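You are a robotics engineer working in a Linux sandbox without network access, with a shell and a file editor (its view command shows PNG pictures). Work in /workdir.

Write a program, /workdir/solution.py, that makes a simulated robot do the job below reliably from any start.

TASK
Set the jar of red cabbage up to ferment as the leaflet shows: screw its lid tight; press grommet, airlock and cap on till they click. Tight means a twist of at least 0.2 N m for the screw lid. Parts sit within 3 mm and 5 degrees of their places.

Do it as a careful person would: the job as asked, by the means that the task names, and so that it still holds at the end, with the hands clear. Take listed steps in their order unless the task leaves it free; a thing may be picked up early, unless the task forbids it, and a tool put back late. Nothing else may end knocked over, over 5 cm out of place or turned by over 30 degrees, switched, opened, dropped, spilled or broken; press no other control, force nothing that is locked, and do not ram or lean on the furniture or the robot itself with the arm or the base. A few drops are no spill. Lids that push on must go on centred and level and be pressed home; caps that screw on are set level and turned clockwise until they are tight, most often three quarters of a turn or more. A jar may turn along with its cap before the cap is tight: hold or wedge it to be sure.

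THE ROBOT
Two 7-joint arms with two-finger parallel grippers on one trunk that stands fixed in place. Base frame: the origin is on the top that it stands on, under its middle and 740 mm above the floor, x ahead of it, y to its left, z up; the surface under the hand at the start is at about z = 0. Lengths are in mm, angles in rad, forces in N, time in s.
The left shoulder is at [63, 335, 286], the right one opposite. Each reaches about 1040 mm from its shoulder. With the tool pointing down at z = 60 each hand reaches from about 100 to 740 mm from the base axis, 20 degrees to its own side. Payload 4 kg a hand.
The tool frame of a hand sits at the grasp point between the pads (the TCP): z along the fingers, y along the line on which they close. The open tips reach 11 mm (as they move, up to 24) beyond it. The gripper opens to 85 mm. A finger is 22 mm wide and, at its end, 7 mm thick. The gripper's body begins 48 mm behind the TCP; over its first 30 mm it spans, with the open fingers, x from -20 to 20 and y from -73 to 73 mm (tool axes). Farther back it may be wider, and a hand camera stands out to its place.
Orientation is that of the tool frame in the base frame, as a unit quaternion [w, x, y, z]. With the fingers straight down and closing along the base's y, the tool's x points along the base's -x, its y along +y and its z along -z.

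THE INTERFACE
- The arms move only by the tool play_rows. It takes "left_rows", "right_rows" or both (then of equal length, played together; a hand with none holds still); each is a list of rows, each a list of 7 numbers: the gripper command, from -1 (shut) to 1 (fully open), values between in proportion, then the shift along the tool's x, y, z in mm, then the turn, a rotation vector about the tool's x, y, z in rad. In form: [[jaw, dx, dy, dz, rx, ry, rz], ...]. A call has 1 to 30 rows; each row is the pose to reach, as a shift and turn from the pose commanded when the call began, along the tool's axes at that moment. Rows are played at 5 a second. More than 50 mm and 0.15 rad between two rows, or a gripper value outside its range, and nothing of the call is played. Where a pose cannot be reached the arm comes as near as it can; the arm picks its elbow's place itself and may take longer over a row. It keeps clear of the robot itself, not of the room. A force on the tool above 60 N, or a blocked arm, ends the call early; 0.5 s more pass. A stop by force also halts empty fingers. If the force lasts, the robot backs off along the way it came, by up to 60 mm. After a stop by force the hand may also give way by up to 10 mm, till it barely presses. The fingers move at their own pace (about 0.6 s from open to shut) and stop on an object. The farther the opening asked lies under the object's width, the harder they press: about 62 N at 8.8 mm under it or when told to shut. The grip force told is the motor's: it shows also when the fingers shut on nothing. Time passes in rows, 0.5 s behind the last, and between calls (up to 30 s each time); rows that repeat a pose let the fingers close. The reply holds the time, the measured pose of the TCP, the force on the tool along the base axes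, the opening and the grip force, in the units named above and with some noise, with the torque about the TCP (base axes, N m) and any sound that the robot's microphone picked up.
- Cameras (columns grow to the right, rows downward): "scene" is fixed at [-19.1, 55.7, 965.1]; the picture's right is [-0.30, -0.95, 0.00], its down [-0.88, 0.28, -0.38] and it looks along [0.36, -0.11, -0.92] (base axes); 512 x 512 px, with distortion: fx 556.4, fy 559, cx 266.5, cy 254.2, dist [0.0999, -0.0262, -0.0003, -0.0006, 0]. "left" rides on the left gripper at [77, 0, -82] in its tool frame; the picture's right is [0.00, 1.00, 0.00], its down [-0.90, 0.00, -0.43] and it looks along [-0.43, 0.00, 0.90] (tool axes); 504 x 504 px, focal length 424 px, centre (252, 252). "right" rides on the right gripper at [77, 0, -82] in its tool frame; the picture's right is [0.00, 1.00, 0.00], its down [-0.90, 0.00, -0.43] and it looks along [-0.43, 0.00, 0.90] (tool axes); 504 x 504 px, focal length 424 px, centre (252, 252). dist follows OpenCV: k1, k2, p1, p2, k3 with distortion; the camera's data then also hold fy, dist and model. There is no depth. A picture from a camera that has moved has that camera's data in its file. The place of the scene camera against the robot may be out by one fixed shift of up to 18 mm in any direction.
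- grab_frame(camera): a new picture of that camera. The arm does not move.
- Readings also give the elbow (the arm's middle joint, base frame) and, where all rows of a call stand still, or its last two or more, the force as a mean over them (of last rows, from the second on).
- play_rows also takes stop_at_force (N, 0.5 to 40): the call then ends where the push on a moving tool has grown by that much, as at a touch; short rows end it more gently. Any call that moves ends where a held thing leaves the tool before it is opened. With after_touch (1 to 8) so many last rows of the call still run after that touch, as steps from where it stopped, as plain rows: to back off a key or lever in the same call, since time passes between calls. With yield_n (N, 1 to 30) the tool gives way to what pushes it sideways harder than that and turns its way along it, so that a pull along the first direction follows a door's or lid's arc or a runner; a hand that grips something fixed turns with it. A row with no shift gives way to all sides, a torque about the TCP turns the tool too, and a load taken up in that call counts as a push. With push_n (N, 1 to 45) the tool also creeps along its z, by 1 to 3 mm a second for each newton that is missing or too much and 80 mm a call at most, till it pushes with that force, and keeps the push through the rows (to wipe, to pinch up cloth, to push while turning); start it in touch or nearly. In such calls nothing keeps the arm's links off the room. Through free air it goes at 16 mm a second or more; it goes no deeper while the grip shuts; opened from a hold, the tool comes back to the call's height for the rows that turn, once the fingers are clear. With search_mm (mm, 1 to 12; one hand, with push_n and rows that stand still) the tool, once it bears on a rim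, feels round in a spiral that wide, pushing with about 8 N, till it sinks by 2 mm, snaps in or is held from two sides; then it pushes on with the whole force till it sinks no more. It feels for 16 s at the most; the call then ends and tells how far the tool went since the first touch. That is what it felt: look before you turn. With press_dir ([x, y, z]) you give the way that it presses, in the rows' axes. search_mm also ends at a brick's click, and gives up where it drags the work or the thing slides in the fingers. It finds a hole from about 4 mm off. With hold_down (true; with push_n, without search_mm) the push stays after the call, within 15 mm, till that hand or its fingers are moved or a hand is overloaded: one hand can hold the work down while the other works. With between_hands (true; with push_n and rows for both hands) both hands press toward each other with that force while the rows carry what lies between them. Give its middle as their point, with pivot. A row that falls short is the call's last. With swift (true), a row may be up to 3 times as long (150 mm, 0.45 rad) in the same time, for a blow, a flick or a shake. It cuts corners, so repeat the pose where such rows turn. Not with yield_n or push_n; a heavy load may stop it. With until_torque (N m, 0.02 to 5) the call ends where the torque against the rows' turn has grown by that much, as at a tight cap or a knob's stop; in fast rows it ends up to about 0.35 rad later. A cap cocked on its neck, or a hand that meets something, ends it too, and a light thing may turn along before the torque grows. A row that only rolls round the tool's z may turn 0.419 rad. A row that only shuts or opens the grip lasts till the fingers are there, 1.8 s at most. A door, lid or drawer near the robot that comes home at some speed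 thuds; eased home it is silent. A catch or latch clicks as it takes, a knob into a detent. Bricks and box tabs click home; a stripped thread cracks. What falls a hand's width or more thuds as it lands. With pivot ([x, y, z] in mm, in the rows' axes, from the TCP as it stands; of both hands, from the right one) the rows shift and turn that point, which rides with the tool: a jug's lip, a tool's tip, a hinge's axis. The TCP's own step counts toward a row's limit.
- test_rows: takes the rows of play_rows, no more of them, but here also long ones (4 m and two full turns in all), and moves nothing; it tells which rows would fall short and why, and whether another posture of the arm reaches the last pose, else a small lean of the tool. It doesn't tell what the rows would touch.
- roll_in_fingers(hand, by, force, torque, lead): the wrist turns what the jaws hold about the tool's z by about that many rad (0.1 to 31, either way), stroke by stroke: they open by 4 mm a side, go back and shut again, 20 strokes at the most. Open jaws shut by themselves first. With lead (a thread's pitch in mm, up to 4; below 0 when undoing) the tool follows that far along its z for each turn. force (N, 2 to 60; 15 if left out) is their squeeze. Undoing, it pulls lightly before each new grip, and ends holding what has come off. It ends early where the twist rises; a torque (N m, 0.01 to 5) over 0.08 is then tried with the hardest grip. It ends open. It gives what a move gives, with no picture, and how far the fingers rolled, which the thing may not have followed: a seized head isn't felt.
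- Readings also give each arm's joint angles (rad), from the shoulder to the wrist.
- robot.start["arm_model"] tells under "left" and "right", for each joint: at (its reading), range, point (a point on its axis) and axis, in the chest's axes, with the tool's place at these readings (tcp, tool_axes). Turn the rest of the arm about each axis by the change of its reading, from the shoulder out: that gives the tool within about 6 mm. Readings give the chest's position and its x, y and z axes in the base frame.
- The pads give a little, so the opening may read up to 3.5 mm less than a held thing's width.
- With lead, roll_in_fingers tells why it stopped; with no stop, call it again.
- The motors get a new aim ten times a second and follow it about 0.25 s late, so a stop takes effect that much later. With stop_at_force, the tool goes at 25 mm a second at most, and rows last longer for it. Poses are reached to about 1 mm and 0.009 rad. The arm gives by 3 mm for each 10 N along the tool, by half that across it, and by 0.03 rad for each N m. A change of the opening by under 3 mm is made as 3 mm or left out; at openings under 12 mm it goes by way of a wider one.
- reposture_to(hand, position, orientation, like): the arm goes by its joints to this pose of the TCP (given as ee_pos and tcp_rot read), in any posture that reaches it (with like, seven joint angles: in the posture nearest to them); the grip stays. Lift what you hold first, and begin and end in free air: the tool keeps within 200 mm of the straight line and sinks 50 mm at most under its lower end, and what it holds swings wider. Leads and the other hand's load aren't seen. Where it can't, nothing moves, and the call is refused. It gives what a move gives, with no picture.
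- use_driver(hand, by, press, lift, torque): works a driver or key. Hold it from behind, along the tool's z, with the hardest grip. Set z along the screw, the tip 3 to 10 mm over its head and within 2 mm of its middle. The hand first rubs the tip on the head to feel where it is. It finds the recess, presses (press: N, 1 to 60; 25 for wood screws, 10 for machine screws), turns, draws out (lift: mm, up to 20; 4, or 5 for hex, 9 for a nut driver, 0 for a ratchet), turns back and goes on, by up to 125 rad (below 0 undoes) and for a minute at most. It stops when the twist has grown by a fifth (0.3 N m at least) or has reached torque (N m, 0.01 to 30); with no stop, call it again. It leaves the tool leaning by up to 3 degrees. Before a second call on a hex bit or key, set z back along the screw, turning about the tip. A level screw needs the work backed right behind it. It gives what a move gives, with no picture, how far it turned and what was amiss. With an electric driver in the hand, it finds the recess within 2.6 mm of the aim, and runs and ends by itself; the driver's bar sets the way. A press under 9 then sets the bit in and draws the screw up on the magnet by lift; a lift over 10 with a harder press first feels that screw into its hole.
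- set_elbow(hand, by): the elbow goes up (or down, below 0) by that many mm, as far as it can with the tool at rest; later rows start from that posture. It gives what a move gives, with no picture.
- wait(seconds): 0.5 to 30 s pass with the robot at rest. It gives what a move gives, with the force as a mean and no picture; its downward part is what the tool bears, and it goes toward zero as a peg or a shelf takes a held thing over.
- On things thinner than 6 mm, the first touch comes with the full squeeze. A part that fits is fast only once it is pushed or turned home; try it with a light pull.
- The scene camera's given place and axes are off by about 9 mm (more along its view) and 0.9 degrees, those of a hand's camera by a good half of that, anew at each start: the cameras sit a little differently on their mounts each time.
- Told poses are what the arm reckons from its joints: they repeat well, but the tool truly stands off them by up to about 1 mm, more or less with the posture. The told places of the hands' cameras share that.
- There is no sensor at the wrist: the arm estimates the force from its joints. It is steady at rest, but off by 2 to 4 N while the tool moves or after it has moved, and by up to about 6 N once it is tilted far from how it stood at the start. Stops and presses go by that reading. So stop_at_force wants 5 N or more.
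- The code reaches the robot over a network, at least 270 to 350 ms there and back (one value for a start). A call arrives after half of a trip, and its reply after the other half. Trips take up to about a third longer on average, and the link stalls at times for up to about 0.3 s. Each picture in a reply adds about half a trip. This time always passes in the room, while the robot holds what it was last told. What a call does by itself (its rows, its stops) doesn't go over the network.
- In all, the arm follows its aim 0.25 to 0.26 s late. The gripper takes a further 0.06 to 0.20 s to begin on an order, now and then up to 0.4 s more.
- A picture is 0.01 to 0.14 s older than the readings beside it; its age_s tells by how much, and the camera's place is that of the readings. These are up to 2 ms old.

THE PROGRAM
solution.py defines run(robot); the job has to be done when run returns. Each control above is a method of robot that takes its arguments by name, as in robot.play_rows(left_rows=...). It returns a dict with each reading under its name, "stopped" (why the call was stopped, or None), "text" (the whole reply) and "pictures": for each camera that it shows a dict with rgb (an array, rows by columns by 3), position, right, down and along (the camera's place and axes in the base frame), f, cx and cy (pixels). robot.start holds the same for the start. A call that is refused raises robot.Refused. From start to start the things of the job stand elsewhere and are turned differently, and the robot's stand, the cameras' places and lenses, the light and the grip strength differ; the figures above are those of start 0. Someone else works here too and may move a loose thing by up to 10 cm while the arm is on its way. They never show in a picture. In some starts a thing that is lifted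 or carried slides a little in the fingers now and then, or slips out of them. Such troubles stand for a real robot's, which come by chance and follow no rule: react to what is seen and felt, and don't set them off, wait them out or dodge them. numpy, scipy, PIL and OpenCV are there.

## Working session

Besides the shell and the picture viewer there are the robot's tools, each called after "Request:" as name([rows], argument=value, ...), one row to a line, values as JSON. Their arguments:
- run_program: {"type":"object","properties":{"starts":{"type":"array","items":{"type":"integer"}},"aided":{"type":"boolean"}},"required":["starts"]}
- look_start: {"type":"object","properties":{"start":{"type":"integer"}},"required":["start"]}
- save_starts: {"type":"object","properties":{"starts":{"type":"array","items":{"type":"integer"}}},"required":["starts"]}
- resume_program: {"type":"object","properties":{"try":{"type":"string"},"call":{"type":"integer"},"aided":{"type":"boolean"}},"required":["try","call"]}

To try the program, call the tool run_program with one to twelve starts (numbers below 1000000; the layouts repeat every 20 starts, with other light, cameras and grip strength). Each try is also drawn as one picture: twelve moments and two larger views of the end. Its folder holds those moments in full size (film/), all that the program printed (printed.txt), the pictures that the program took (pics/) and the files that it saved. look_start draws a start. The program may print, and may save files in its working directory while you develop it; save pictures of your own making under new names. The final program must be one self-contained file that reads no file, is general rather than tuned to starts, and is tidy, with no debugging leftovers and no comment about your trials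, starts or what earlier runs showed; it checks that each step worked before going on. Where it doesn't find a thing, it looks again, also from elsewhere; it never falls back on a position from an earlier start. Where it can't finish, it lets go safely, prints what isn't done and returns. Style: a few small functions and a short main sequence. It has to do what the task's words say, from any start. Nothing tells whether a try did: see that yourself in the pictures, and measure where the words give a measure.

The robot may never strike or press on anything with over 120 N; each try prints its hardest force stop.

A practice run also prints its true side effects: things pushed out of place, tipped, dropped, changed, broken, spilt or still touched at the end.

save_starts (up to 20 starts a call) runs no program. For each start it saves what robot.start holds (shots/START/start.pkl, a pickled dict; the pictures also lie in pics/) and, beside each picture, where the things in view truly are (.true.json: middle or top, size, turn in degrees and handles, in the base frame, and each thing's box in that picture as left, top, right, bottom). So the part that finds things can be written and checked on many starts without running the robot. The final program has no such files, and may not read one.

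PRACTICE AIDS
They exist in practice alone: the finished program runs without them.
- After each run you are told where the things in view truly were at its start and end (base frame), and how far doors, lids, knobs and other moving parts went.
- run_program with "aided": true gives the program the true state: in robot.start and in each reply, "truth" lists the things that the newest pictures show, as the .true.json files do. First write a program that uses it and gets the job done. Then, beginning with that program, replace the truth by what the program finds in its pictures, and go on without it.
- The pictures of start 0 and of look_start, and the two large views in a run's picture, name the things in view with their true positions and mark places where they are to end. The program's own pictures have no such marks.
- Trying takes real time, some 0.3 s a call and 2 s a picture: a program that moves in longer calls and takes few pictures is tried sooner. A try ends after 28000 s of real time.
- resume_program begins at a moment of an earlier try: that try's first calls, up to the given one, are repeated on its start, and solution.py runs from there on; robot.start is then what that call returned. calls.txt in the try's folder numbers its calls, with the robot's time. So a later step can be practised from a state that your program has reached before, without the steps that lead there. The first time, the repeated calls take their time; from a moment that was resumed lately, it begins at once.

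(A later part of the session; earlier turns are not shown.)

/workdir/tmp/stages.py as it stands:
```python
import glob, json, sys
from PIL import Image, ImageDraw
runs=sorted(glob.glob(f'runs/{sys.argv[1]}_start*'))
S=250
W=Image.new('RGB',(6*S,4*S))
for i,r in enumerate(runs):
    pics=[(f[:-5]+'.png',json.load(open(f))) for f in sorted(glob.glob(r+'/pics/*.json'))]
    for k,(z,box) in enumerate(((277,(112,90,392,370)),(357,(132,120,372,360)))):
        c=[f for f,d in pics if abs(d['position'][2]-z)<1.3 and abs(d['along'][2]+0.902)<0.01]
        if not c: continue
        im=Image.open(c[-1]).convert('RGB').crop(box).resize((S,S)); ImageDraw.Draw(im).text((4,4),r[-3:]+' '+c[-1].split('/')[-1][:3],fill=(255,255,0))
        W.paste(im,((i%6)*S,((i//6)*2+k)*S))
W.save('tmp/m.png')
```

```bash
cd /workdir; cat src/a_geom.py src/c_things.py src/d_arm.py
```

```text
"""Set a jar of red cabbage up to ferment: grid, weight, ring, lid, grommet, airlock, float, cap.

Lengths are in mm, angles in rad and forces in N. A pose is a 4 x 4 matrix, in the base frame
unless said otherwise. A part's own z is its axis, pointing up as it sits on the jar.
"""
import copy
from dataclasses import dataclass
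from itertools import product

import cv2
import numpy as np
from scipy.spatial.transform import Rotation

UP = np.array([0.0, 0.0, 1.0])
YAWS = np.arange(24) * np.pi / 12
inverse = np.linalg.inv
length = np.linalg.norm


class Trouble(Exception):
    """A step did not work out."""


class Missing(Trouble):
    """A thing was not to be seen from anywhere."""


# ---------------------------------------------------------------- geometry

def pose(x=0.0, y=0.0, z=0.0, rx=0.0, ry=0.0, rz=0.0):
    """A shift and a rotation vector as a pose."""
    matrix = np.eye(4)
    matrix[:3, :3] = Rotation.from_rotvec([rx, ry, rz]).as_matrix()
    matrix[:3, 3] = x, y, z
    return matrix


def step_of(matrix):
    """A pose as a shift and a rotation vector."""
    return np.r_[matrix[:3, 3], Rotation.from_matrix(matrix[:3, :3]).as_rotvec()]


def apply(matrix, points):
    return points @ matrix[:3, :3].T + matrix[:3, 3]


def raised(matrix, by):
    return pose(z=by) @ matrix


def tilt(matrix):
    """Angle between a pose's z and the vertical, up or down."""
    return np.arccos(min(1.0, abs(matrix[2, 2])))


def azimuth(vector):
    return np.arctan2(vector[1], vector[0])


def pointing(place, yaw, lean=0.0):
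    """Tool pose: fingers down, camera towards yaw; lean tips the wrist away from the camera's side."""
    return pose(*place, rz=yaw) @ pose(ry=-lean) @ pose(rx=np.pi)


def fingertip(opening):
    """How far the fingertips reach beyond the TCP."""
    return 0.92 * np.sqrt(57.15 ** 2 - (opening / 2 - 4.9) ** 2) - 28.6


class Solid:
    """A box about a pose's origin, or with two half sizes a cylinder about its z."""

    def __init__(self, where, *half):
        self.into, self.half = inverse(where), np.array(half, float)

    def distance(self, points):
        """Signed distance of points from the surface."""
        local = np.abs(apply(self.into, points))
        if len(self.half) == 2:
            local = np.stack([np.hypot(local[..., 0], local[..., 1]), local[..., 2]], -1)
        gap = local - self.half
        return length(np.maximum(gap, 0), axis=-1) + np.minimum(gap.max(-1), 0)

    def blocks(self, points, eye):
        """Whether it lies between each point and the eye."""
        start = apply(self.into, points)
        ray = apply(self.into, eye) - start + 1e-9
        middles, spans = -start / ray, (self.half[[0, -2, -1]] - 0.3) / np.abs(ray)
        if len(self.half) == 2:
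            rate = np.sum(ray[..., :2] ** 2, -1, keepdims=True)
            middles[..., :2] = -np.sum((start * ray)[..., :2], -1, keepdims=True) / rate
            room = (self.half[0] - 0.3) ** 2 - np.sum((start + middles * ray)[..., :2] ** 2, -1, keepdims=True)
            spans[..., :2] = np.sqrt(np.maximum(room, 0) / rate)
        return np.maximum((middles - spans).max(-1), 0) < np.minimum((middles + spans).min(-1), 1)


# ---------------------------------------------------------------- the things

def tinted(red, blue, within):
    """Likeness to a hue, given as the logs of red and of blue over green."""
    return lambda shades: np.maximum(0, 1 - np.hypot(shades[..., 0] - shades[..., 1] - red,
                                                     shades[..., 2] - shades[..., 1] - blue) / within)


def standing_out(level, by):
    """How far a level from 0 to 255 lies over its surroundings, as a share of by."""
    level = np.uint8(np.clip(level, 0, 255))
    return np.clip((np.float32(level) - cv2.medianBlur(level, 121)) / by, 0, 1)


def white(shades):
    return standing_out(45 * shades.min(2), 12)


def milky(shades):
    return (white(shades) + standing_out(128 + 200 * (shades[..., 2] - shades[..., 1]), 30)) / 2


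def black(shades):
    return tinted(0.03, -0.03, 0.35)(shades) * np.clip((4.9 - shades.max(2)) / 0.8, 0, 1)


def not_green(shades):
    return 4 * np.clip(shades[..., 0] - shades[..., 1], -0.25, 0.08)


def turned(attitude, yaws=YAWS):
    return [pose(rz=yaw) @ attitude for yaw in yaws]


@dataclass(frozen=True, eq=False)
class Thing:
    name: str
    shape: object
    colour: object
    face: float                 # height, in its own frame, at which it is widest
    attitudes: tuple            # lists of the ways it may lie
    seat: float = 0.0           # its height over the table once home
    tips: tuple = ()            # angles at which it may come to rest after a fall
    mark: Round = None          # a detail that tells its ends apart


@dataclass(frozen=True, eq=False, kw_only=True)
class Part(Thing):
    width: float                # where it is gripped
    squeeze: float              # how far under that width the fingers are asked
    pinches: tuple              # points (y, z) at which to grip it, the best first
    base: Thing                 # what it is centred on
    leans: tuple = (0.0, -0.25, 0.25)
    bite: float = 6.0           # how far the fingertips reach beyond a pinch
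    spare: tuple = None         # y, z and width of a grip that only serves to hand it over
    proud: float = 0.0          # how much higher it may rest before it is brought home
    drop: float = 0.0           # how far it may fall when let go
    snug: bool = False          # whether it may have to be felt into place
    press: float = None         # opening of the fingers that press it home


UPRIGHT = [pose()]
LEAFLET = Thing("leaflet", Edged(rectangle((0, 0), (134, 265), 210),
                                 (((76, 0, 128), (0, 0.468, 0), (10, 210, 148.5)),
                                  ((129, 0, 101), (0, 0.468, 0), (70, 210, 148.5)),
                                  ((100, 0, 10), (0, 0, 0), (100, 213, 12)))),
                not_green, 2, (turned(pose(), np.linspace(-0.3, 0.3, 13)),))
REST = Thing("drying rest", Edged(rectangle((-160, 8), (30, 8), 45) + rectangle((-20, 34), (20, 34), 45), (
    ((-65, 0, 4), (0, 0, 0), (95, 45, 4)), ((0, 0, 17), (0, 0, 0), (20, 45, 17)),
    ((-111, 22, 8), (0, 0, 0), (46, 4, 8)), ((-111, -22, 8), (0, 0, 0), (46, 4, 8)))),
    tinted(0.33, -0.33, 0.45), 8, (turned(pose()),))
JAR = Thing("jar", Round(((57.7, 86, 86), (55.5, 83.5, 83.5), (39, 106, 106), (36.2, 103, 103),
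                          (38.8, 132.5, 132.5), (33.8, 138.7, 138.7), (31.2, 139, 139)), clear=True,
                         bulk=((58, 0, 88), (50, 88, 98), (40, 98, 140))),
            tinted(0.4, 0.2, 0.5), 85, (UPRIGHT,))
JAR_RIM = 140.0
WIDE_LEANS = (0.0, -0.25, 0.25, -0.5, 0.5)
SIDE_LEANS = (1.0, 1.25, 0.8, 1.57, -0.8, -1.0, -1.25, -1.57)
SPARE_LEANS = (np.pi, 1.57, -1.57, 2.85, -2.85, 1.85, -1.85)
GRID = Part("press grid", Round(((28.9, 0, 3.6), (23.9, 3.6, 3.6), (5.9, 3.6, 28.5), (3.6, 31, 31)), hollow=23),
            white, 3.8, (UPRIGHT,), width=12, squeeze=4, pinches=((0, 19),), base=JAR, seat=105)
WEIGHT = Part("weight", Round(((27.9, 1.2, 11.1), (11.9, 11.1, 25), (6.4, 25, 25))),
              tinted(-0.25, 0.3, 0.4), 11, (UPRIGHT,), width=24, squeeze=5, pinches=((0, 20.5),),
              base=JAR, seat=109, snug=True)
RING = Part("sealing ring", Hoop(((38.7, 0, 6.8),), clear=True, hollow=33.8),
            tinted(0.78, -0.25, 0.45), 6.4, ([pose(z=16)], UPRIGHT), width=5, squeeze=5,
            pinches=((36, 1), (36, 6.5), (36, 8)), base=JAR, seat=134, leans=(0.0,), proud=8, drop=14)
LID = Part("screw lid", Round(((42.1, 0, 24.1), (20, 24.1, 44), (8.3, 44, 44))),
           tinted(-0.43, -0.31, 0.36), 24, (UPRIGHT,), width=40, squeeze=10, pinches=((0, 34),),
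           base=RING, seat=120, proud=7,
           tips=(np.pi,), mark=Round(((39, 0, 0),), clear=True), spare=(40.6, 9, 3))
GROMMET = Part("grommet", Round(((12.8, 8, 18), (5.1, 17, 17)), bulk=((12.8, 7, 16.9),)),
               black, 17, ([pose(z=27)],), width=26, squeeze=8, pinches=((0, 15.5),),
               base=LID, seat=157, leans=(0.0, -0.25, 0.25, *SIDE_LEANS), proud=3, snug=True, press=0,
               tips=(0, 0.96, 1.57, np.pi), mark=Round(((8, 0.5, 7),)), spare=(0, -0.5, 16))
CUP = Part("airlock cup", Round(((18, 23.5, 71), (14.8, 71, 71), (17, 21.5, 21.5), (4.4, 1.4, 21))),
           milky, 47, tuple(turned(pose(-47, 0, 18, ry=np.pi / 2), yaws) for yaws in np.split(YAWS, 2)),
           width=36, squeeze=4, pinches=((0, 42), (0, 52), (0, 24)), bite=9,
           base=LID, seat=154.5, leans=SIDE_LEANS, proud=5, snug=True, press=22,
           tips=(np.pi,), mark=Round(((4.4, 1.4, 21),)), spare=(0, 8, 9))
FLOAT = Part("float", Round(((10.8, 1, 32.7), (10.1, 34, 34))),
             tinted(0.51, -0.77, 0.42), 30, (UPRIGHT,), width=22, squeeze=4, pinches=((0, 31),),
             base=CUP, seat=187, leans=WIDE_LEANS + SIDE_LEANS, drop=20, tips=(1.57, np.pi),
             mark=Round(((10.9, 29.1, 29.1), (10.9, 30.2, 30.2), (7.9, 0.5, 0.5)), clear=True), spare=(0, 8, 22))
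CAP = Part("airlock cap", Round(((21.6, 1, 13.5), (20, 15, 15))),
           tinted(0.17, -0.9, 0.7), 13, (UPRIGHT,), width=43, squeeze=4, pinches=((0, 10),),
           base=CUP, seat=214.5, leans=WIDE_LEANS, proud=5, snug=True, press=12,
           tips=(np.pi,), mark=Round(((18.2, 0, 0),), clear=True), spare=(0, 4, 43))
PARTS = (GRID, WEIGHT, RING, LID, GROMMET, CUP, FLOAT, CAP)

POLE = Solid(pose(-75, 0, 405, ry=-0.25), 20, 310)
ROBOT_SOLIDS = [POLE, Solid(pose(z=42), 54, 43), Solid(pose(-5, 0, 56), 85, 28, 56),
                Solid(pose(60, 330, 170), 52, 170), Solid(pose(60, -330, 170), 52, 170)]


# ---------------------------------------------------------------- the arms

UPPER_ARM, FOREARM, WRIST_TO_TCP = 420.8, 314.4, 309.5
JOINT_LIMITS = np.array([3.05, 2.2, 3.05, 2.53, 3.05, 2.04, 3.05])
TRAVEL_HEIGHT = 340.0


class Arm:
    """One arm, its gripper and its camera."""

    def __init__(self, robot, side, sounds):
        self.robot, self.side, self.sounds = robot, side, sounds
        self.sign = 1 if side == "left" else -1
        self.shoulder = np.array([60.0, 330.0 * self.sign, 285.8])
        self.opening = 85.0         # as last asked
        self.hold = None            # how it last gripped a part
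        self.load = None            # pose of the held part in the tool's frame
        self.source = None          # pose of the tool where it took that part
        self.mount = None           # pose of the camera in the tool's frame
        self.read(robot.start, np.eye(4))

    def read(self, reply, aim):
        """Take in the readings; the aim is the pose that the next rows start from."""
        place, quat, self.force, self.torque, self.width, self.squeeze = (
            np.array(reply[f"{self.side}_{key}"], float) for key in
            ("ee_pos", "tcp_rot", "contact_force", "ft_torque", "gripper_width", "grasp_force"))
        self.pose = pose(*place, *Rotation.from_quat(np.roll(quat, -1)).as_rotvec())
        self.sounds.update(sound for sound in ("snap", "pop") if sound in str(reply.get("heard")))
        lag = step_of(inverse(aim) @ self.pose)
        self.aim = self.pose if reply.get("stopped") or length(lag[:3]) > 2.5 or length(lag[3:]) > 0.02 else aim

    def holds(self):
        return self.squeeze > 2.5 and self.width > 2

    def posture(self, tool):
        """Joint angles, elbow up, for a pose of the tool, and the least margin to a limit or to the pole."""
        reach = apply(tool, -WRIST_TO_TCP * UP) - self.shoulder
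        bend = (reach @ reach - UPPER_ARM ** 2 - FOREARM ** 2) / (2 * UPPER_ARM * FOREARM)
        elbow = np.arccos(np.clip(bend, -1, 1))
        lift = np.arctan2(length(reach[:2]), reach[2]) - np.arctan2(
            FOREARM * np.sin(elbow), UPPER_ARM + FOREARM * np.cos(elbow))
        wrist = pose(ry=-lift - elbow) @ pose(rz=-azimuth(reach)) @ tool
        joints = np.array([-azimuth(reach), lift, 0, elbow, azimuth(wrist[:, 2]), np.arccos(wrist[2, 2]),
                           np.arctan2(-wrist[2, 1], wrist[2, 0])])
        joints[::2] *= self.sign
        forearm = np.linspace(apply(pose(rz=azimuth(reach)) @ pose(ry=lift), UPPER_ARM * UP), reach, 12)
        off_pole = POLE.distance(self.shoulder + forearm).min() / 100 - 0.5
        return joints, min(*(JOINT_LIMITS - np.abs(joints)), elbow - 0.25, joints[5] - 0.25, off_pole)

    def tool_at(self, joints):
        yaw, lift, _, elbow, twist, bend, roll = joints * self.sign ** np.arange(1, 8)
        return (pose(*self.shoulder, rz=-yaw) @ pose(ry=lift) @ pose(z=UPPER_ARM, ry=elbow)
                @ pose(z=FOREARM, rz=twist) @ pose(ry=bend) @ pose(z=WRIST_TO_TCP, rz=roll + np.pi))

    def above(self, tool):
        """The pose at travelling height over a pose, drawn in where it would be out of reach."""
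        high = raised(tool, max(0.0, TRAVEL_HEIGHT - tool[2, 3]))
        reach = apply(high, -WRIST_TO_TCP * UP) - self.shoulder
        high[:2, 3] -= reach[:2] * max(0.0, 1 - np.sqrt(700 ** 2 - reach[2] ** 2) / length(reach[:2]))
        return high

    def outward(self, place, by=0.0):
        """Fingers down at a place, with the camera on the side away from the shoulder and then turned on."""
        return pointing(place, azimuth(place - self.shoulder) + by)

    def play(self, steps, **options):
        """Play rows of a shift and a turn in the tool's axes, at the opening last asked; gives why it stopped."""
        rows = [[self.opening / 42.5 - 1, *map(float, step)] for step in steps]
        reply = self.robot.play_rows(**{f"{self.side}_rows": rows}, **options)
        self.read(reply, self.aim @ pose(*steps[-1]))
        return reply["stopped"]

    def bear_down(self, force):
        self.play(np.zeros((8, 6)), push_n=force)
        self.aim = self.pose

    def grip(self, opening):
        self.opening = opening
        self.play(np.zeros((4, 6)))

    def glide(self, target, **options):
        """Go straight to a pose through free air, easing in and out."""
        for _ in range(3):
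            step = step_of(inverse(self.aim) @ target)
            count = 2 + int(max(length(step[:3]) / 28, length(step[3:]) / 0.08))
            stop = self.play(np.outer(np.r_[1 - np.cos(np.linspace(0, np.pi, count + 1)[1:]), 2] / 2, step), **options)
            if length(self.force) > 25 or stop and "left the tool" not in stop:
                raise Trouble("the hand met something")
            if length((self.aim - target)[:3, 3]) < 0.3:
                return
        raise Trouble("the arm fell short")

    def lower(self, height, slack, force=6):
        """Go slowly down to a height or to a touch, twice if that comes more than slack too soon; gives the rest."""
        for _ in range(2):
            step = np.r_[(height - self.aim[2, 3]) * self.aim[2, :3], 0, 0, 0]
            self.play(np.linspace(0, step, 2 + min(29, int(length(step) / 3)))[1:], stop_at_force=force)
            if self.pose[2, 3] < height + slack:
                break
        return self.pose[2, 3] - height

    def feel_in(self):
        """Feel round on a rim till the load sinks in."""
        self.play(np.zeros((3, 6)), push_n=10, search_mm=4, press_dir=(-self.aim[2, :3]).tolist())
        self.aim = self.pose

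    def rise(self, by):
        """Ease off what the hand bears on and go straight up."""
        self.play(np.outer(np.linspace(0.1, 1, 10) ** 2, np.r_[by * self.aim[2, :3], 0, 0, 0]))

    def reach(self, by, **options):
        """Go straight along the fingers."""
        self.play(np.linspace(0, (0, 0, by, 0, 0, 0), 21)[1:], **options)

    def swing(self, target, splits=3):
        """Go up to travelling height and by the joints to a pose there, in halves if that is refused."""
        if self.pose[2, 3] < TRAVEL_HEIGHT - 5:
            self.glide(self.above(self.aim))
        quat = np.roll(Rotation.from_matrix(target[:3, :3]).as_quat(), 1)
        try:
            reply = self.robot.reposture_to(hand=self.side, position=target[:3, 3].tolist(),
                                            orientation=quat.tolist(), like=self.posture(target)[0].tolist())
        except self.robot.Refused:
            if not splits:
                raise
            for stop in self.above(self.tool_at((self.posture(self.aim)[0] + self.posture(target)[0]) / 2)), target:
                self.swing(stop, splits - 1)
        else:
            self.read(reply, target)
            if reply["stopped"]:
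                raise Trouble("the swing was cut short")

    def park(self):
        place = np.array([60.0, 640.0 * self.sign, 380.0])
        if length(self.pose[:3, 3] - place) > 10:
            self.swing(self.outward(place))

    def look(self):
        return View(self, self.robot.grab_frame(camera=self.side)["pictures"][self.side])
```

```bash
cd /workdir; cat src/g_steps.py
```

```text
# ---------------------------------------------------------------- the steps

TRIES = 12
FULL_PUSH = 49.0
LID_PUSH = 36.0
LID_TWIST = 0.55                # N m, leaving room for the error of the reading


def grasp(arm, part, hold):
    """Shut the fingers on a part, and open them again unless they have it; tells whether they do."""
    arm.grip(max(0, hold.width - part.squeeze))
    if arm.holds() and -part.squeeze - 2 < arm.width - hold.width < 6:
        arm.hold, arm.load = hold, inverse(hold.pose)
    else:
        arm.grip(hold.opening)
    return arm.load is not None


def take(scene, part):
    """Pick a part up, looking twice on the way down; gives the arm that holds it."""
    arm, hold, tool = plan_grip(scene, part)
    on_part = inverse(scene.poses[part]) @ tool
    scene.grips.append((arm, tool))
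    scene.other(arm).park()
    arm.swing(arm.above(tool))
    arm.opening = hold.opening
    for rise, doubt in ((LOOK_RISE, 6), (30, 2)):
        arm.glide(raised(tool, rise), stop_at_force=15)
        view = arm.look()
        if rise == LOOK_RISE and (part in scene.upset or part is CUP):
            scene.check_attitude(part, view)
        scene.refit(part, view, doubt)
        tool = scene.poses[part] @ on_part
    come_down(arm, tool, hold.opening)
    if not grasp(arm, part, hold):
        raise Trouble("the grip did not take")
    arm.source = tool
    arm.glide(raised(tool, LOOK_RISE))
    return arm


def hand_over(scene, giver, part):
    """Pass a part to the other hand, in a grip that suits the jar; gives that arm."""
    taker = scene.other(giver)
    check_load(scene, giver, part)
    offer, hold, on_part = plan_hand_over(scene, giver, part)
    taker.park()
    giver.swing(offer)
    check_load(scene, giver, part)
    taker.grip(hold.opening)
    taker.swing(scene.poses[part] @ on_part @ pose(z=-STAND_OFF))
    taker.reach(STAND_OFF, stop_at_force=8)
    if not grasp(taker, part, hold):
        taker.reach(-STAND_OFF)
        raise Trouble("the other hand did not get it")
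    giver.grip(giver.hold.opening)
    giver.load, place = None, giver.source[:3, 3] * (1, 1, 0)
    taker.source = aimed(taker.outward(place), taker.load, pose(*place))
    giver.reach(-STAND_OFF)
    return taker


def put_back(scene, arm, part):
    """Set a held part down where it was taken."""
    scene.other(arm).park()
    arm.swing(arm.above(arm.source))
    arm.glide(raised(arm.source, 30))
    arm.lower(arm.source[2, 3] - 8, 16)
    arm.grip(arm.hold.opening)
    arm.load, scene.poses[part] = None, arm.pose @ arm.load
    arm.rise(60)


def check_grip(arm):
    if not arm.holds():
        raise Trouble("it slipped out of the fingers")


def check_load(scene, arm, part):
    """Look at how a part sits in the fingers, believing a slide only if it is plain to see; gives the view."""
    check_grip(arm)
    view = arm.look()
    squashed = arm.width < part.width - 2 and not arm.hold.spare
    squash = np.diag([1, (arm.width + 0.7) / part.width if squashed else 1, 1, 1])
    where, score = simplest(part, view.tool @ arm.load @ squash, view.tool @ pose(z=15),
                            ((0.7, 0.5, 0.7, 0, 0.002, 0), (5, 0.7, 5, 0.01, 0.08, 0.01)), [view], [], 0.1)
    slid = length((where - view.tool @ arm.load)[:3, 3]) > 1.5
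    if score > (2 if slid or arm.hold.spare else 1) * SEEN:
        arm.load = inverse(view.tool) @ where @ inverse(squash)
    scene.poses[part] = view.tool @ arm.load
    return view


def aimed(tool, load, seat):
    """The tool's pose, turned no more than need be, that has its load upright on a seat."""
    tool = pose(0, 0, 0, *np.cross((tool @ load)[:3, 2], UP)) @ tool
    return pose(*(seat - tool @ load)[:3, 3]) @ tool


def seat_by_feel(arm, part, height):
    """Lower a part till it rests, and check that the tool then stands at about the height expected."""
    allowed = part.proud + part.drop + 2
    if arm.lower(height - 8, allowed + 8) < 1.5:
        raise Trouble("there is nothing under it")
    if part.snug and arm.pose[2, 3] > height + max(part.proud, 2):
        arm.feel_in()
    check_grip(arm)
    if arm.pose[2, 3] > height + allowed:
        raise Trouble(f"it stuck {arm.pose[2, 3] - height:.0f} mm too high")


def hovering(scene, arm, part, tool):
    """The pose over a seating one at which both the part and the fingertips clear what is on the jar."""
    return raised(tool, scene.top() + 15 - min(part.seat, apply(tool, fingertip(arm.width) * UP)[2] + 5))


def set_on(scene, arm, part):
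    """Carry a part over the jar, line it up by eye, lower it by feel and let go."""
    view = check_load(scene, arm, part)
    _, tool = nearest(arm.aim, settings(scene, arm, part, inverse(arm.load)))
    if tool is None:
        raise Trouble("no way to the jar in this grip")
    scene.other(arm).park()
    carry(scene, arm, part, vantage(scene, part, hovering(scene, arm, part, tool), view))
    scene.refit(part.base, check_load(scene, arm, part), 6)
    arm.glide(hovering(scene, arm, part, aimed(tool, arm.load, scene.seat(part))))
    view = check_load(scene, arm, part)
    if LID in scene.fast:
        scene.refine(part.base, view)
    tool = aimed(tool, arm.load, scene.seat(part))
    arm.glide(raised(hovering(scene, arm, part, tool), -2))
    seat_by_feel(arm, part, tool[2, 3])
    arm.grip(part.width + 8)
    if part is RING:
        shed_ring(arm)
    arm.load, clear = None, raised(arm.aim, scene.top() - part.seat + 25)
    scene.add(part)
    arm.glide(clear)


def shed_ring(arm):
    """The ring may cling to the inner finger: strip it off by dipping that into the neck, and feel that it is gone."""
    arm.lower(JAR_RIM - 17 + fingertip(arm.width), np.inf, force=25)
    arm.play(np.outer((1, 1, 0, -1, -1, 0, 0), (0, 0, 0, 0, 0, 0.12)))
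    arm.rise(45)
    arm.grip(0)
    if arm.holds():
        raise Trouble("it clings to the finger")


def sits(part, off, lean, loose):
    """Whether a part is home, or loosely in its place and ready to be brought home."""
    if loose:
        return length(off[:2]) < 6 and off[2] < 2.5 + part.proud and lean < 6.5 / radius_of(part)
    return length(off[:2]) < (2.7 if part is FLOAT else 4) and off[2] < 2.5 and lean < 0.07


def inspect(scene, arm, part, loose, yaw=0.0):
    """Check from above, and if need be from another side, that a part sits on the jar.

    Gives the pose of the tool over its seat, at the table's height, and how far its top is off sideways.
    """
    proud, top = part.proud * loose, top_of(part) * UP
    spreads = (1.5, 1.5, 0.5 + proud / 2, 0, 0, 0), (5, 5, 6, 0.12, 0.12, 0)
    for turn in (yaw, -1.0):
        scene.find(JAR)
        tool = arm.outward(apply(scene.seat(part), top + (proud + 55) * UP), turn)
        scene.other(arm).park()
        arm.swing(arm.above(tool))
        arm.opening = 85
        arm.glide(tool)
        view = arm.look()
        if LID in scene.fast:
            scene.refit(CUP if part is FLOAT else LID, view, 6)
        seat = scene.seat(part)
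        where, score = simplest(part, raised(seat, proud / 2), middle(part, seat), spreads, [view], scene.hiders(part),
                                0.1 if loose else 0.2)
        seen = score > SEEN and coloured(part, where, [view], scene.hiders(part))
        off = apply(where, top) - apply(seat, top)
        if seen and sits(part, off, tilt(where), loose):
            tool[:3, 3] = *seat[:2, 3], 0
            return tool, off[:2]
        if turn == yaw and LID not in scene.fast:
            scene.lose(JAR)
    if part not in scene.fast and (loose or part not in FINISH):
        scene.stack.remove(part)
        scene.poses[part] = where
        if not seen:
            scene.lose(part)
    raise Trouble("it does not sit right")


def over(scene, arm, part, yaw=0.0):
    """The tool's pose, at the table's height, over a part that sits loosely on the jar."""
    tool, off = inspect(scene, arm, part, True, yaw)
    return pose(*off / 2) @ tool


def come_down(arm, tool, opening):
    """Bring the fingers, at an opening, down round something."""
    arm.opening = opening
    arm.glide(raised(tool, 28))
    if arm.lower(tool[2, 3], 2.5) > 2.5:
        raise Trouble("the fingers met something on the way down")


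def settle_ring(scene, arm, ring):
    """Centre the ring by closing the fingers round it and its ledge, one way and then across."""
    tool = raised(over(scene, arm, ring, 0.8), ring.seat - 3 + fingertip(77))
    for turn in (0.0, np.pi / 2):
        come_down(arm, tool @ pose(rz=turn), 85)
        arm.grip(76.5)
        arm.grip(85)
        arm.rise(28)


def yielding(arm, rest):
    """A shift in the tool's axes that gives way to a sideways force."""
    return np.clip(0.2 * (arm.force - rest)[:2], -1, 1) @ arm.pose[:2, :3]


def push(arm, rest, until_click):
    """Push harder step by step, giving way sideways, and ease off the same way; gives the lowest height reached."""
    way = np.zeros(6)
    for _ in range(20):
        if until_click and "snap" in arm.sounds or arm.force[2] - rest[2] > FULL_PUSH:
            break
        step = np.r_[yielding(arm, rest) + 2.2 * UP, 0, 0, 0]
        arm.play(np.outer((0.5, 1, 1), step))
        way += step
    height = arm.pose[2, 3]
    arm.play(np.linspace(0, -way, 9)[1:])
    return height


def press(scene, arm, part):
    """Push a part home with the fingertips; after a pop, hard enough to bring home all that is under it too."""
    tool = over(scene, arm, part)
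    home = part.seat + top_of(part) + fingertip(part.press)
    arm.opening = part.press
    arm.glide(raised(tool, home + part.proud + 8))
    rest, popped = arm.force, "pop" in scene.sounds
    if popped:
        scene.sounds.clear()
    arm.lower(home - 3, 20)
    gap = push(arm, rest, until_click=not popped) - home
    arm.rise(60)
    if "pop" in scene.sounds:
        raise Trouble("a part popped out")
    if "snap" not in scene.sounds and abs(gap) > 1.5:
        raise Trouble("it did not click")
    scene.sounds.clear()
    scene.fast.add(part)


def centre_float(scene, arm, part):
    """If the float hangs off the middle, slide it over with a light touch of the shut fingertips."""
    tool, off = inspect(scene, arm, part, True)
    scene.fast.add(part)
    if length(off) > 2:
        touch = part.seat + top_of(part) + fingertip(0)
        arm.opening = 0
        arm.glide(pose(*off / 2, touch + 12) @ tool)
        arm.lower(touch - 5, 12)
        arm.bear_down(5)
        arm.play(np.outer((0.3, 0.6, 1, 1), np.r_[-off @ arm.pose[:2, :3], 0, 0, 0]))
        arm.rise(40)


def bears_twist(arm):
    """Turn on in small steps; tells whether the lid stands a twist well over the one asked."""
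    arm.bear_down(LID_PUSH)
    for _ in range(6):
        arm.play(np.outer((0.5, 1, 1, 1), (0, 0, 0, 0, 0, 0.035)), push_n=LID_PUSH)
        if arm.torque[2] > LID_TWIST:
            return True
    return False


def turn_lid(arm):
    """Half a turn clockwise, bearing down so that the jar stays put; tells whether the lid came tight."""
    rest = arm.force
    arm.bear_down(LID_PUSH)
    for _ in range(3):
        give = yielding(arm, rest)
        stopped = arm.play([np.r_[give * min(1, row / 4), 0, 0, 0.05 * row] for row in range(1, 21)],
                           push_n=LID_PUSH, until_torque=0.4)
        if (stopped or arm.torque[2] > LID_TWIST) and bears_twist(arm):
            return True
    return False


def screw(scene, arm, lid):
    """Screw the lid tight, stroke by stroke."""
    tool = raised(over(scene, arm, lid, 1.7), lid.seat + 32 + fingertip(lid.width))
    scene.fast.add(lid)
    for _ in range(6):
        come_down(arm, tool, lid.width + 16)
        arm.grip(lid.width - 12)
        check_grip(arm)
        tight = turn_lid(arm)
        arm.bear_down(1)
        arm.grip(lid.width + 16)
        arm.rise(30)
        if tight:
            return
        angle = step_of(inverse(tool) @ arm.pose)[5] % (2 * np.pi)
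        arm.play(np.linspace(0, (0, 0, 0, 0, 0, -angle), 13)[1:])
    raise Trouble("it did not come tight")


FINISH = {RING: settle_ring, LID: screw, GROMMET: press, CUP: press, FLOAT: centre_float, CAP: press}


def fit_part(scene, part):
    """Carry on with a part from where it is now: in the open, in a hand or on the jar."""
    arm = next((arm for arm in scene.arms if arm.load is not None), None)
    scene.find(LEAFLET, JAR, part)
    if part not in scene.stack:
        arm = arm or take(scene, part)
        if arm.hold.spare:
            arm = hand_over(scene, arm, part)
        set_on(scene, arm, part)
    arm = arm or scene.arms[int(scene.poses[JAR][1, 3] > 0)]
    if part in FINISH:
        FINISH[part](scene, arm, part)
    inspect(scene, arm, part, False)


def recover(scene, part, let_go):
    """Lift the hands clear; note a part that has slipped out, and if told so put back one that is still held."""
    for arm in scene.arms:
        if arm.pose[2, 3] < TRAVEL_HEIGHT - 60:
            arm.rise(60)
        if arm.load is not None and not arm.holds():
            arm.load = None
            (scene.add if scene.over_jar(part) else scene.lose)(part)
        if arm.load is not None and let_go:
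            put_back(scene, arm, part)


def persist(scene, part):
    """Try a part several times, now and then with a new grip; tells whether it is on."""
    scene.grips.clear()
    for count in range(TRIES):
        try:
            if count:
                recover(scene, part, count % 3 == 0)
            fit_part(scene, part)
            return True
        except (Trouble, scene.refused) as trouble:
            print(f"{part.name}: {trouble}")
            if isinstance(trouble, Missing):
                break
    return False


def withdraw(scene, part):
    """Let go safely and take the hands away."""
    for _ in range(3):
        try:
            recover(scene, part, True)
            for arm in scene.arms:
                arm.park()
            return
        except (Trouble, scene.refused) as trouble:
            print(f"Withdrawing: {trouble}")


def run(robot):
    scene = Scene(robot)
    for index, part in enumerate(PARTS):
        if not persist(scene, part):
            print("Not done:", ", ".join(left.name for left in PARTS[index:]))
            break
    withdraw(scene, part)
```

```bash
cd /workdir; python tmp/offs.py 077; python tmp/stages.py 078; cat runs/078_start228/printed.txt
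```

```text
grid     n10 mean [  0.1   0.5 121. ] sd [0.7 0.8 0. ] z 121.0 121.0 tilt 0 worst [(np.float64(2.2), '172'), (np.float64(2.0), '177'), (np.float64(1.4), '174'), (np.float64(1.0), '168'), (np.float64(1.0), '170')]
weight   n10 mean [  0.2   0.4 122. ] sd [0.7 0.7 0. ] z 122.0 122.0 tilt 0 worst [(np.float64(2.2), '172'), (np.float64(1.4), '170'), (np.float64(1.0), '169'), (np.float64(1.0), '168'), (np.float64(1.0), '174')]
ring     n10 mean [  0.2   0.3 137. ] sd [0.4 0.5 0. ] z 137.0 137.0 tilt 0 worst [(np.float64(1.4), '177'), (np.float64(1.0), '169'), (np.float64(1.0), '176'), (np.float64(1.0), '170'), (np.float64(0.0), '171')]
lid      n10 mean [  0.   0. 142.] sd [0. 0. 0.] z 142.0 142.0 tilt 0 worst [(np.float64(0.0), '168'), (np.float64(0.0), '169'), (np.float64(0.0), '170'), (np.float64(0.0), '171'), (np.float64(0.0), '172')]
grommet  n10 mean [  0.   0. 166.] sd [0. 0. 0.] z 166.0 166.0 tilt 0 worst [(np.float64(0.0), '168'), (np.float64(0.0), '169'), (np.float64(0.0), '170'), (np.float64(0.0), '171'), (np.float64(0.0), '172')]
cup      n10 mean [  0.   0. 190.] sd [0. 0. 0.] z 190.0 190.0 tilt 0 worst [(np.float64(0.0), '168'), (np.float64(0.0), '169'), (np.float64(0.0), '170'), (np.float64(0.0), '171'), (np.float64(0.0), '172')]
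float    n10 mean [  0.3   0.4 204.4] sd [0.6 0.7 0.5] z 204.0 205.0 tilt 0 worst [(np.float64(1.4), '170'), (np.float64(1.4), '172'), (np.float64(1.4), '176'), (np.float64(1.0), '168'), (np.float64(1.0), '171')]
cap      n10 mean [  0.   0. 222.] sd [0. 0. 0.] z 222.0 222.0 tilt 0 worst [(np.float64(0.0), '168'), (np.float64(0.0), '169'), (np.float64(0.0), '170'), (np.float64(0.0), '171'), (np.float64(0.0), '172')]
```

View /workdir/tmp/m.png

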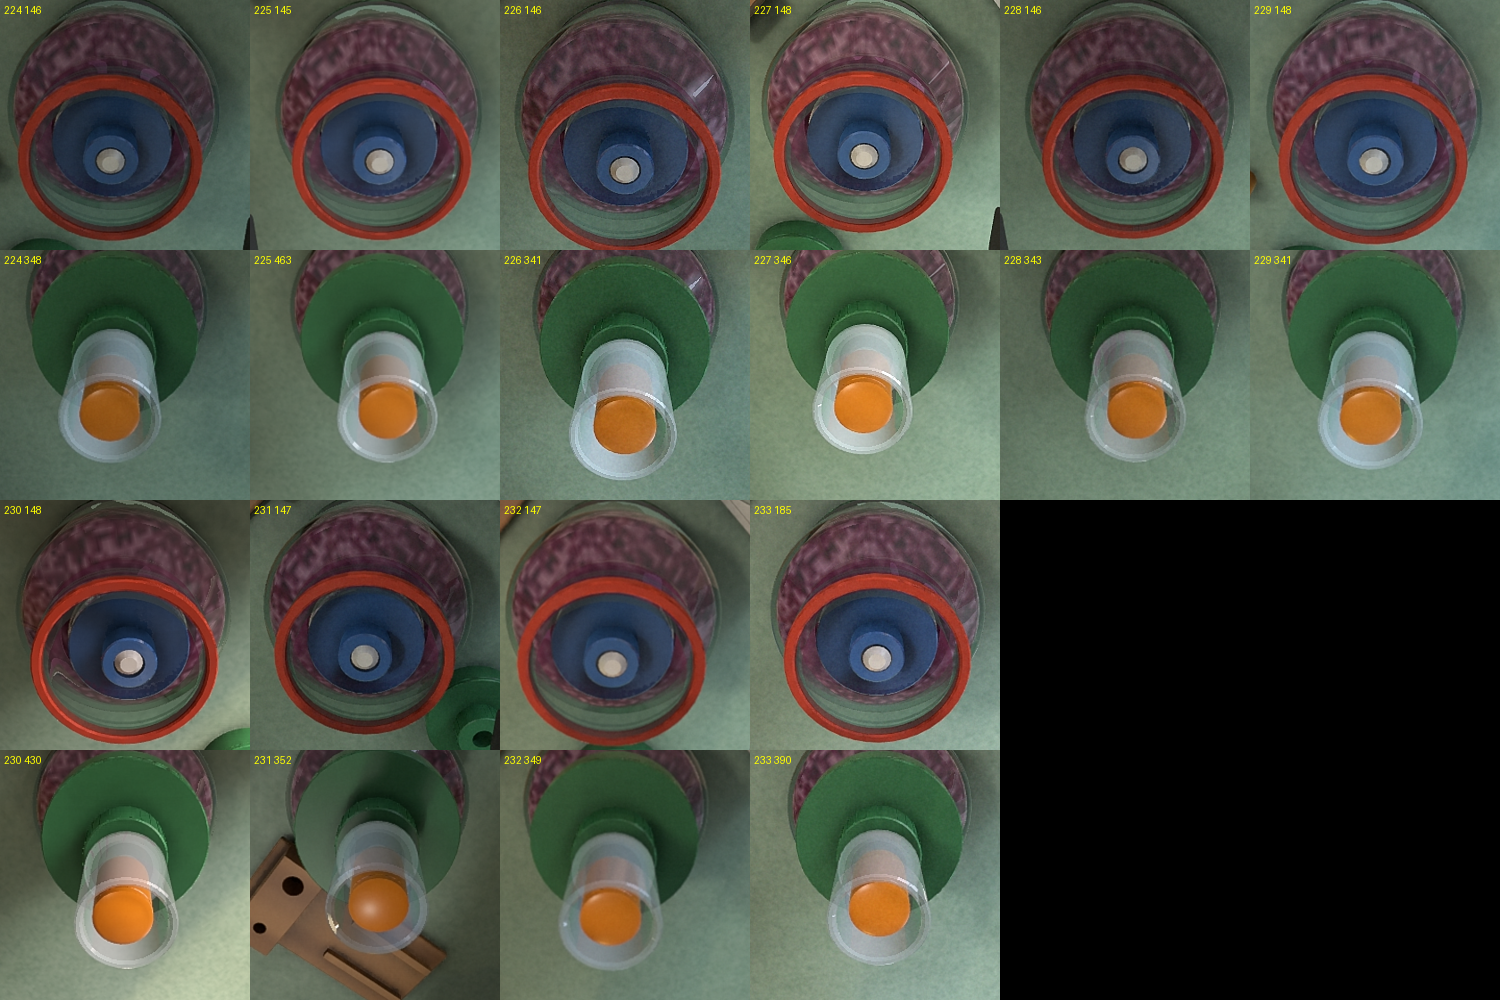

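```bash
cd /workdir; cat src/e_scene.py; cat runs/078_start228/calls.txt | cut -c1-160 | sed -n 1,240p | awk 'NR%1==0' | head -120
```

```text
# ---------------------------------------------------------------- keeping track

SEEN = 0.22                     # least share of a thing's outline that counts as seeing it
NEAR, WIDE = lattice(-60, 600, 504), lattice(-90, 660, 750)
LOOKOUTS = (290, 130, NEAR), (220, 60, NEAR), (360, 200, NEAR), (200, 520, WIDE)   # ahead, aside, the area searched


def top_of(thing):
    return max(high for _, _, high in thing.shape.cylinders)


def radius_of(thing):
    return thing.shape.cylinders[0][0]


def middle(thing, where):
    """Level axes at a thing's middle."""
    return pose(*apply(where, thing.face * UP))


def sliding(thing, where, by):
    """The spread of a thing that can only slide and turn on its support."""
    turns = isinstance(thing.shape, Edged) or tilt(where) > 0.5
    return by, by, 0, 0, 0, turns * by / (100 if isinstance(thing.shape, Edged) else 40)


def coloured(thing, where, views, hiders):
    """Whether a part's colour shows just inside its rim."""
    if thing not in PARTS:
        return True
    radius, _, high = thing.shape.cylinders[0]
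    points = apply(where, (radius - 2.4) * np.column_stack([np.cos(YAWS), np.sin(YAWS), 0 * YAWS]) + high * UP)
    tints = np.hstack([view.tints(thing.colour, points, hiders) for view in views])
    return tints.sum() > 0.12 * len(tints)


def match(thing, where, by, views, hiders, rounds=12):
    """Slide a thing by some mm till its outline fits; the score counts only if its colour is there too."""
    where, score = fit(thing.shape, where, middle(thing, where), sliding(thing, where, by), views, hiders, rounds)
    return where, score * coloured(thing, where, views, hiders)


def weigh(thing, where, by, views, hiders):
    """Like match, but the thing's mark counts for much, either way, wherever it should show."""
    where, score = match(thing, where, by, views, hiders, 9)
    if thing.mark and score > 0:
        _, shown = fit(thing.mark, where, middle(thing, where), sliding(thing, where, 0.4), views,
                       hiders + thing.shape.solids(where)[:1], 6)
        score += 1.5 * (min(shown, score) - 0.4 * score) * (shown != 0)
    return where, score


def fallen(thing):
    """Lists of the ways a thing may lie on the table after a fall."""
    for angle in thing.tips:
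        tipped = pose(ry=angle) @ pose(z=-thing.face)
        lowest = min(apply(tipped, np.array([radius, 0, z]))[2] for shape in (thing.shape, thing.mark) if shape
                     for radius, *ends in shape.cylinders for z in ends)
        for yaws in np.split(YAWS, 8) if tilt(tipped) > 0.1 else [[0.0]]:
            yield turned(raised(tipped, -lowest), yaws)


def simplest(thing, where, frame, spreads, views, hiders, margin):
    """Fit a thing within a small spread, and within a wide one only if that is better by a margin."""
    small, wide = (fit(thing.shape, where, frame, spread, views, hiders, 15) for spread in spreads)
    return wide if wide[1] > small[1] + margin else small


class Scene:
    """Where everything was last seen."""

    def __init__(self, robot):
        self.sounds = set()         # of parts clicking in or popping out since the last one was pressed home
        self.arms = [Arm(robot, side, self.sounds) for side in ("left", "right")]
        self.refused = robot.Refused
        self.poses = {}
        self.stack = [JAR]
        self.fast = set()           # parts on the jar that are not to be taken off again
        self.bounds = None          # least and greatest y at which a thing of this job is likely to be
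        self.upset = set()          # things that were lost from sight and may have fallen over
        self.misses = []            # things that a close look did not bear out, and where
        self.grips = []             # arms and poses of the tool already tried on the present part

    def solids(self, *but):
        return ROBOT_SOLIDS + [solid for thing, where in self.poses.items() if thing not in but
                               for solid in thing.shape.solids(where)]

    def hiders(self, thing):
        return self.solids(*(self.stack[:self.stack.index(thing)] if thing in self.stack else []), thing)

    def seat(self, part):
        return pose(*self.poses[part.base][:2, 3], part.seat)

    def top(self):
        return max(thing.seat + top_of(thing) for thing in self.stack)

    def over_jar(self, part):
        return part in self.poses and JAR in self.poses and length((self.poses[part] - self.poses[JAR])[:2, 3]) < 15

    def add(self, part):
        """Take a part to be on the jar, until a look says otherwise."""
        self.poses[part] = self.seat(part)
        self.stack.append(part)

    def put(self, thing, where):
        """Note a thing's pose; what is on the jar moves as one."""
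        self.poses[thing] = where
        for other in self.stack * (thing in self.stack):
            self.poses[other] = pose(*where[:2, 3], other.seat)

    def lose(self, thing):
        """Forget where a thing is, so that it is searched for."""
        for lost in self.stack if thing in self.stack else [thing]:
            self.poses.pop(lost, None)
        self.upset.add(thing)

    def doubt(self, thing):
        """Forget where a thing is, and think less of that place from now on."""
        self.misses.append((thing, self.poses[thing]))
        self.lose(thing)

    def refit(self, thing, view, by):
        """Find a thing within some mm of its last place."""
        where, score = match(thing, self.poses[thing], by, [view], self.hiders(thing))
        if score < SEEN:
            self.doubt(thing)
            raise Trouble(f"the {thing.name} is not where it was")
        self.put(thing, where)

    def refine(self, thing, view):
        """Take a closer look into account, if it shows enough of a thing."""
        where, score = match(thing, self.poses[thing], 1.5, [view], self.hiders(thing))
        if score > 2 * SEEN:
            self.put(thing, where)

    def attitudes(self, thing):
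        """Lists of the ways a thing may be standing or lying now."""
        if thing in self.stack:
            return [[pose(z=thing.seat)]]
        return [*thing.attitudes, *(fallen(thing) if thing in self.upset else ())]

    def check_attitude(self, part, view):
        """Make sure from close by which way a part points; its turn round its own axis is kept."""
        now, hiders = self.poses[part], self.hiders(part)
        place = pose(*middle(part, now)[:2, 3])
        ways = [weigh(part, way, 6, [view], hiders) for way in
                [now] + [place @ way for ways in self.attitudes(part) for way in ways[::2]]]
        where, score = max(ways, key=lambda way: way[1] - 0.05 * (way[0][:3, 2] @ now[:3, 2] < 0.95))
        if score > SEEN:
            self.put(part, where @ pose(rz=step_of(inverse(where) @ now)[5]))
            if where[:3, 2] @ now[:3, 2] < 0.95:
                raise Trouble("it lies another way")

    def search(self, thing, area, views):
        """Look for a thing anywhere in an area; tells whether it was found."""
        hiders, found = self.hiders(thing), []
        for attitudes in self.attitudes(thing):
            for where, contrast in likely_poses(thing, attitudes, area, views, hiders):
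                where, score = (match if thing in self.stack else weigh)(thing, where, 5, views, hiders)
                misses = sum(other is thing and length((place - where)[:3, 3]) < 20 for other, place in self.misses)
                astray = thing in self.upset and not self.bounds[0] < where[1, 3] < self.bounds[1]
                if score * 0.6 ** misses > (2 if astray else 0.6) * SEEN:
                    found.append((score * contrast * 0.3 ** misses, where))
        if found:
            _, where = max(found, key=lambda candidate: candidate[0])
            spread = (3, 3, 5, 0.12, 0.12, 0.05) if thing in PARTS and thing not in self.stack else np.zeros(6)
            self.put(thing, simplest(thing, where, middle(thing, where), (sliding(thing, where, 2), spread), views,
                                     hiders, 0.15)[0])
        return bool(found)

    def other(self, arm):
        return self.arms[self.arms[0] is arm]

    def true_up(self, arm, views):
        """Turn a camera about the pads so that its views agree on where the things are."""
        step, _ = align([(thing.shape, where, view.tool, view, self.hiders(thing)) for view in views if view.arm is arm
                         for thing, where in self.poses.items()], (0, 0, 0, 0.012, 0.012, 0.005), 9)
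        arm.mount = inverse(pose(*step)) @ arm.mount

    def search_all(self, area, views, known):
        """Search for all that is not taken as known; the jar is told by the topmost of its wide parts."""
        jar = [thing for thing in (LID, RING, JAR) if thing in self.stack]
        for things in ([LEAFLET], jar, *([thing] for thing in (REST, *PARTS) if thing not in self.stack)):
            any(self.search(thing, area, views) for thing in things if thing not in known)

    def survey(self, ahead, aside, area, known):
        """Look round with the free hands and find the jar and all that is not yet on it."""
        views, untried = [], [arm for arm in self.arms if arm.mount is None]
        for arm in self.arms:
            if arm.load is None:
                self.other(arm).park()
                arm.grip(85)
                for yaw in np.linspace(-2.6, 2.6, 6):
                    arm.swing(arm.outward(np.array([ahead, aside * arm.sign, TRAVEL_HEIGHT]), yaw))
                    views.append(arm.look())
                if arm in untried:
                    calibrate(arm, views[-6:])
        self.search_all(area, views, known)
        if untried:
            for arm in untried:
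                self.true_up(arm, views)
            self.search_all(area, views, known)
            sides = [0, *(where[1, 3] for where in self.poses.values())]
            self.bounds = min(sides) - 120, max(sides) + 200

    def find(self, *things):
        """Look round till the things are found: for everything first, then from elsewhere for what is missing."""
        for count, lookout in enumerate(LOOKOUTS):
            if any(thing not in self.poses for thing in things):
                self.survey(*lookout, known=set(self.poses) if count else ())
        missing = [thing.name for thing in things if thing not in self.poses]
        if missing:
            doubted, self.misses = self.misses, []      # a place that was passed over deserves another look
            raise (Trouble if doubted else Missing)("not found: " + ", ".join(missing))
1 1.3 s play_rows
2 9.4 s reposture_to
3 11.0 s play_rows
4 12.7 s play_rows
5 16.0 s reposture_to
6 16.3 s grab_frame
7 20.6 s reposture_to
8 20.9 s grab_frame
9 25.1 s reposture_to
10 25.4 s grab_frame
11 29.7 s reposture_to
12 30.0 s grab_frame
13 34.2 s reposture_to
14 34.5 s grab_frame
15 38.7 s reposture_to
16 39.0 s grab_frame
17 47.8 s reposture_to
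18 49.4 s play_rows
19 57.9 s reposture_to
20 58.2 s grab_frame
21 62.4 s reposture_to
22 62.8 s grab_frame
23 67.0 s reposture_to
24 67.3 s grab_frame
25 71.5 s reposture_to
26 71.8 s grab_frame
27 76.1 s reposture_to
28 76.4 s grab_frame
29 80.6 s reposture_to
30 81.0 s grab_frame
31 119.6 s reposture_to
32 127.0 s reposture_to
33 136.6 s play_rows
34 136.9 s grab_frame
35 140.5 s play_rows
36 140.8 s grab_frame
37 142.5 s play_rows
38 145.4 s play_rows
39 147.2 s play_rows
40 149.3 s play_rows
41 149.6 s grab_frame
42 152.1 s play_rows
43 154.8 s play_rows
44 155.1 s grab_frame
45 157.2 s play_rows
46 157.5 s grab_frame
47 159.2 s play_rows
48 163.8 s play_rows
49 165.6 s play_rows
50 167.4 s play_rows
51 169.7 s play_rows
52 171.3 s reposture_to
53 173.7 s play_rows
54 174.1 s grab_frame
55 177.6 s play_rows
56 184.9 s reposture_to
57 191.8 s reposture_to
58 201.3 s play_rows
59 201.6 s grab_frame
60 205.2 s play_rows
61 205.6 s grab_frame
62 207.2 s play_rows
63 210.1 s play_rows
64 212.1 s play_rows
65 214.1 s play_rows
66 214.4 s grab_frame
67 216.9 s play_rows
68 219.6 s play_rows
69 219.9 s grab_frame
70 222.0 s play_rows
71 222.3 s grab_frame
72 224.0 s play_rows
73 228.1 s play_rows
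74 230.1 s play_rows
75 231.8 s play_rows
76 234.0 s play_rows
77 238.7 s reposture_to
78 241.1 s play_rows
79 241.4 s grab_frame
80 245.0 s play_rows
81 247.1 s reposture_to
82 256.8 s play_rows
83 257.1 s grab_frame
84 260.7 s play_rows
85 261.1 s grab_frame
86 262.7 s play_rows
87 265.5 s play_rows
88 267.6 s play_rows
89 269.6 s play_rows
90 269.9 s grab_frame
91 272.2 s play_rows
92 275.1 s play_rows
93 275.4 s grab_frame
94 277.6 s play_rows
95 277.9 s grab_frame
96 279.6 s play_rows
97 281.3 s play_rows
98 283.2 s play_rows
99 285.2 s play_rows
100 287.4 s play_rows
101 290.3 s play_rows
102 292.3 s play_rows
103 293.9 s play_rows
104 296.1 s play_rows
105 297.5 s reposture_to
106 299.8 s play_rows
107 300.1 s grab_frame
108 302.0 s play_rows
109 304.8 s play_rows
110 306.6 s play_rows
111 308.9 s play_rows
112 311.8 s play_rows
113 317.0 s play_rows
114 319.8 s play_rows
115 321.6 s play_rows
116 323.5 s play_rows
117 326.3 s play_rows
118 328.8 s play_rows
119 331.9 s reposture_to
120 334.3 s play_rows
```

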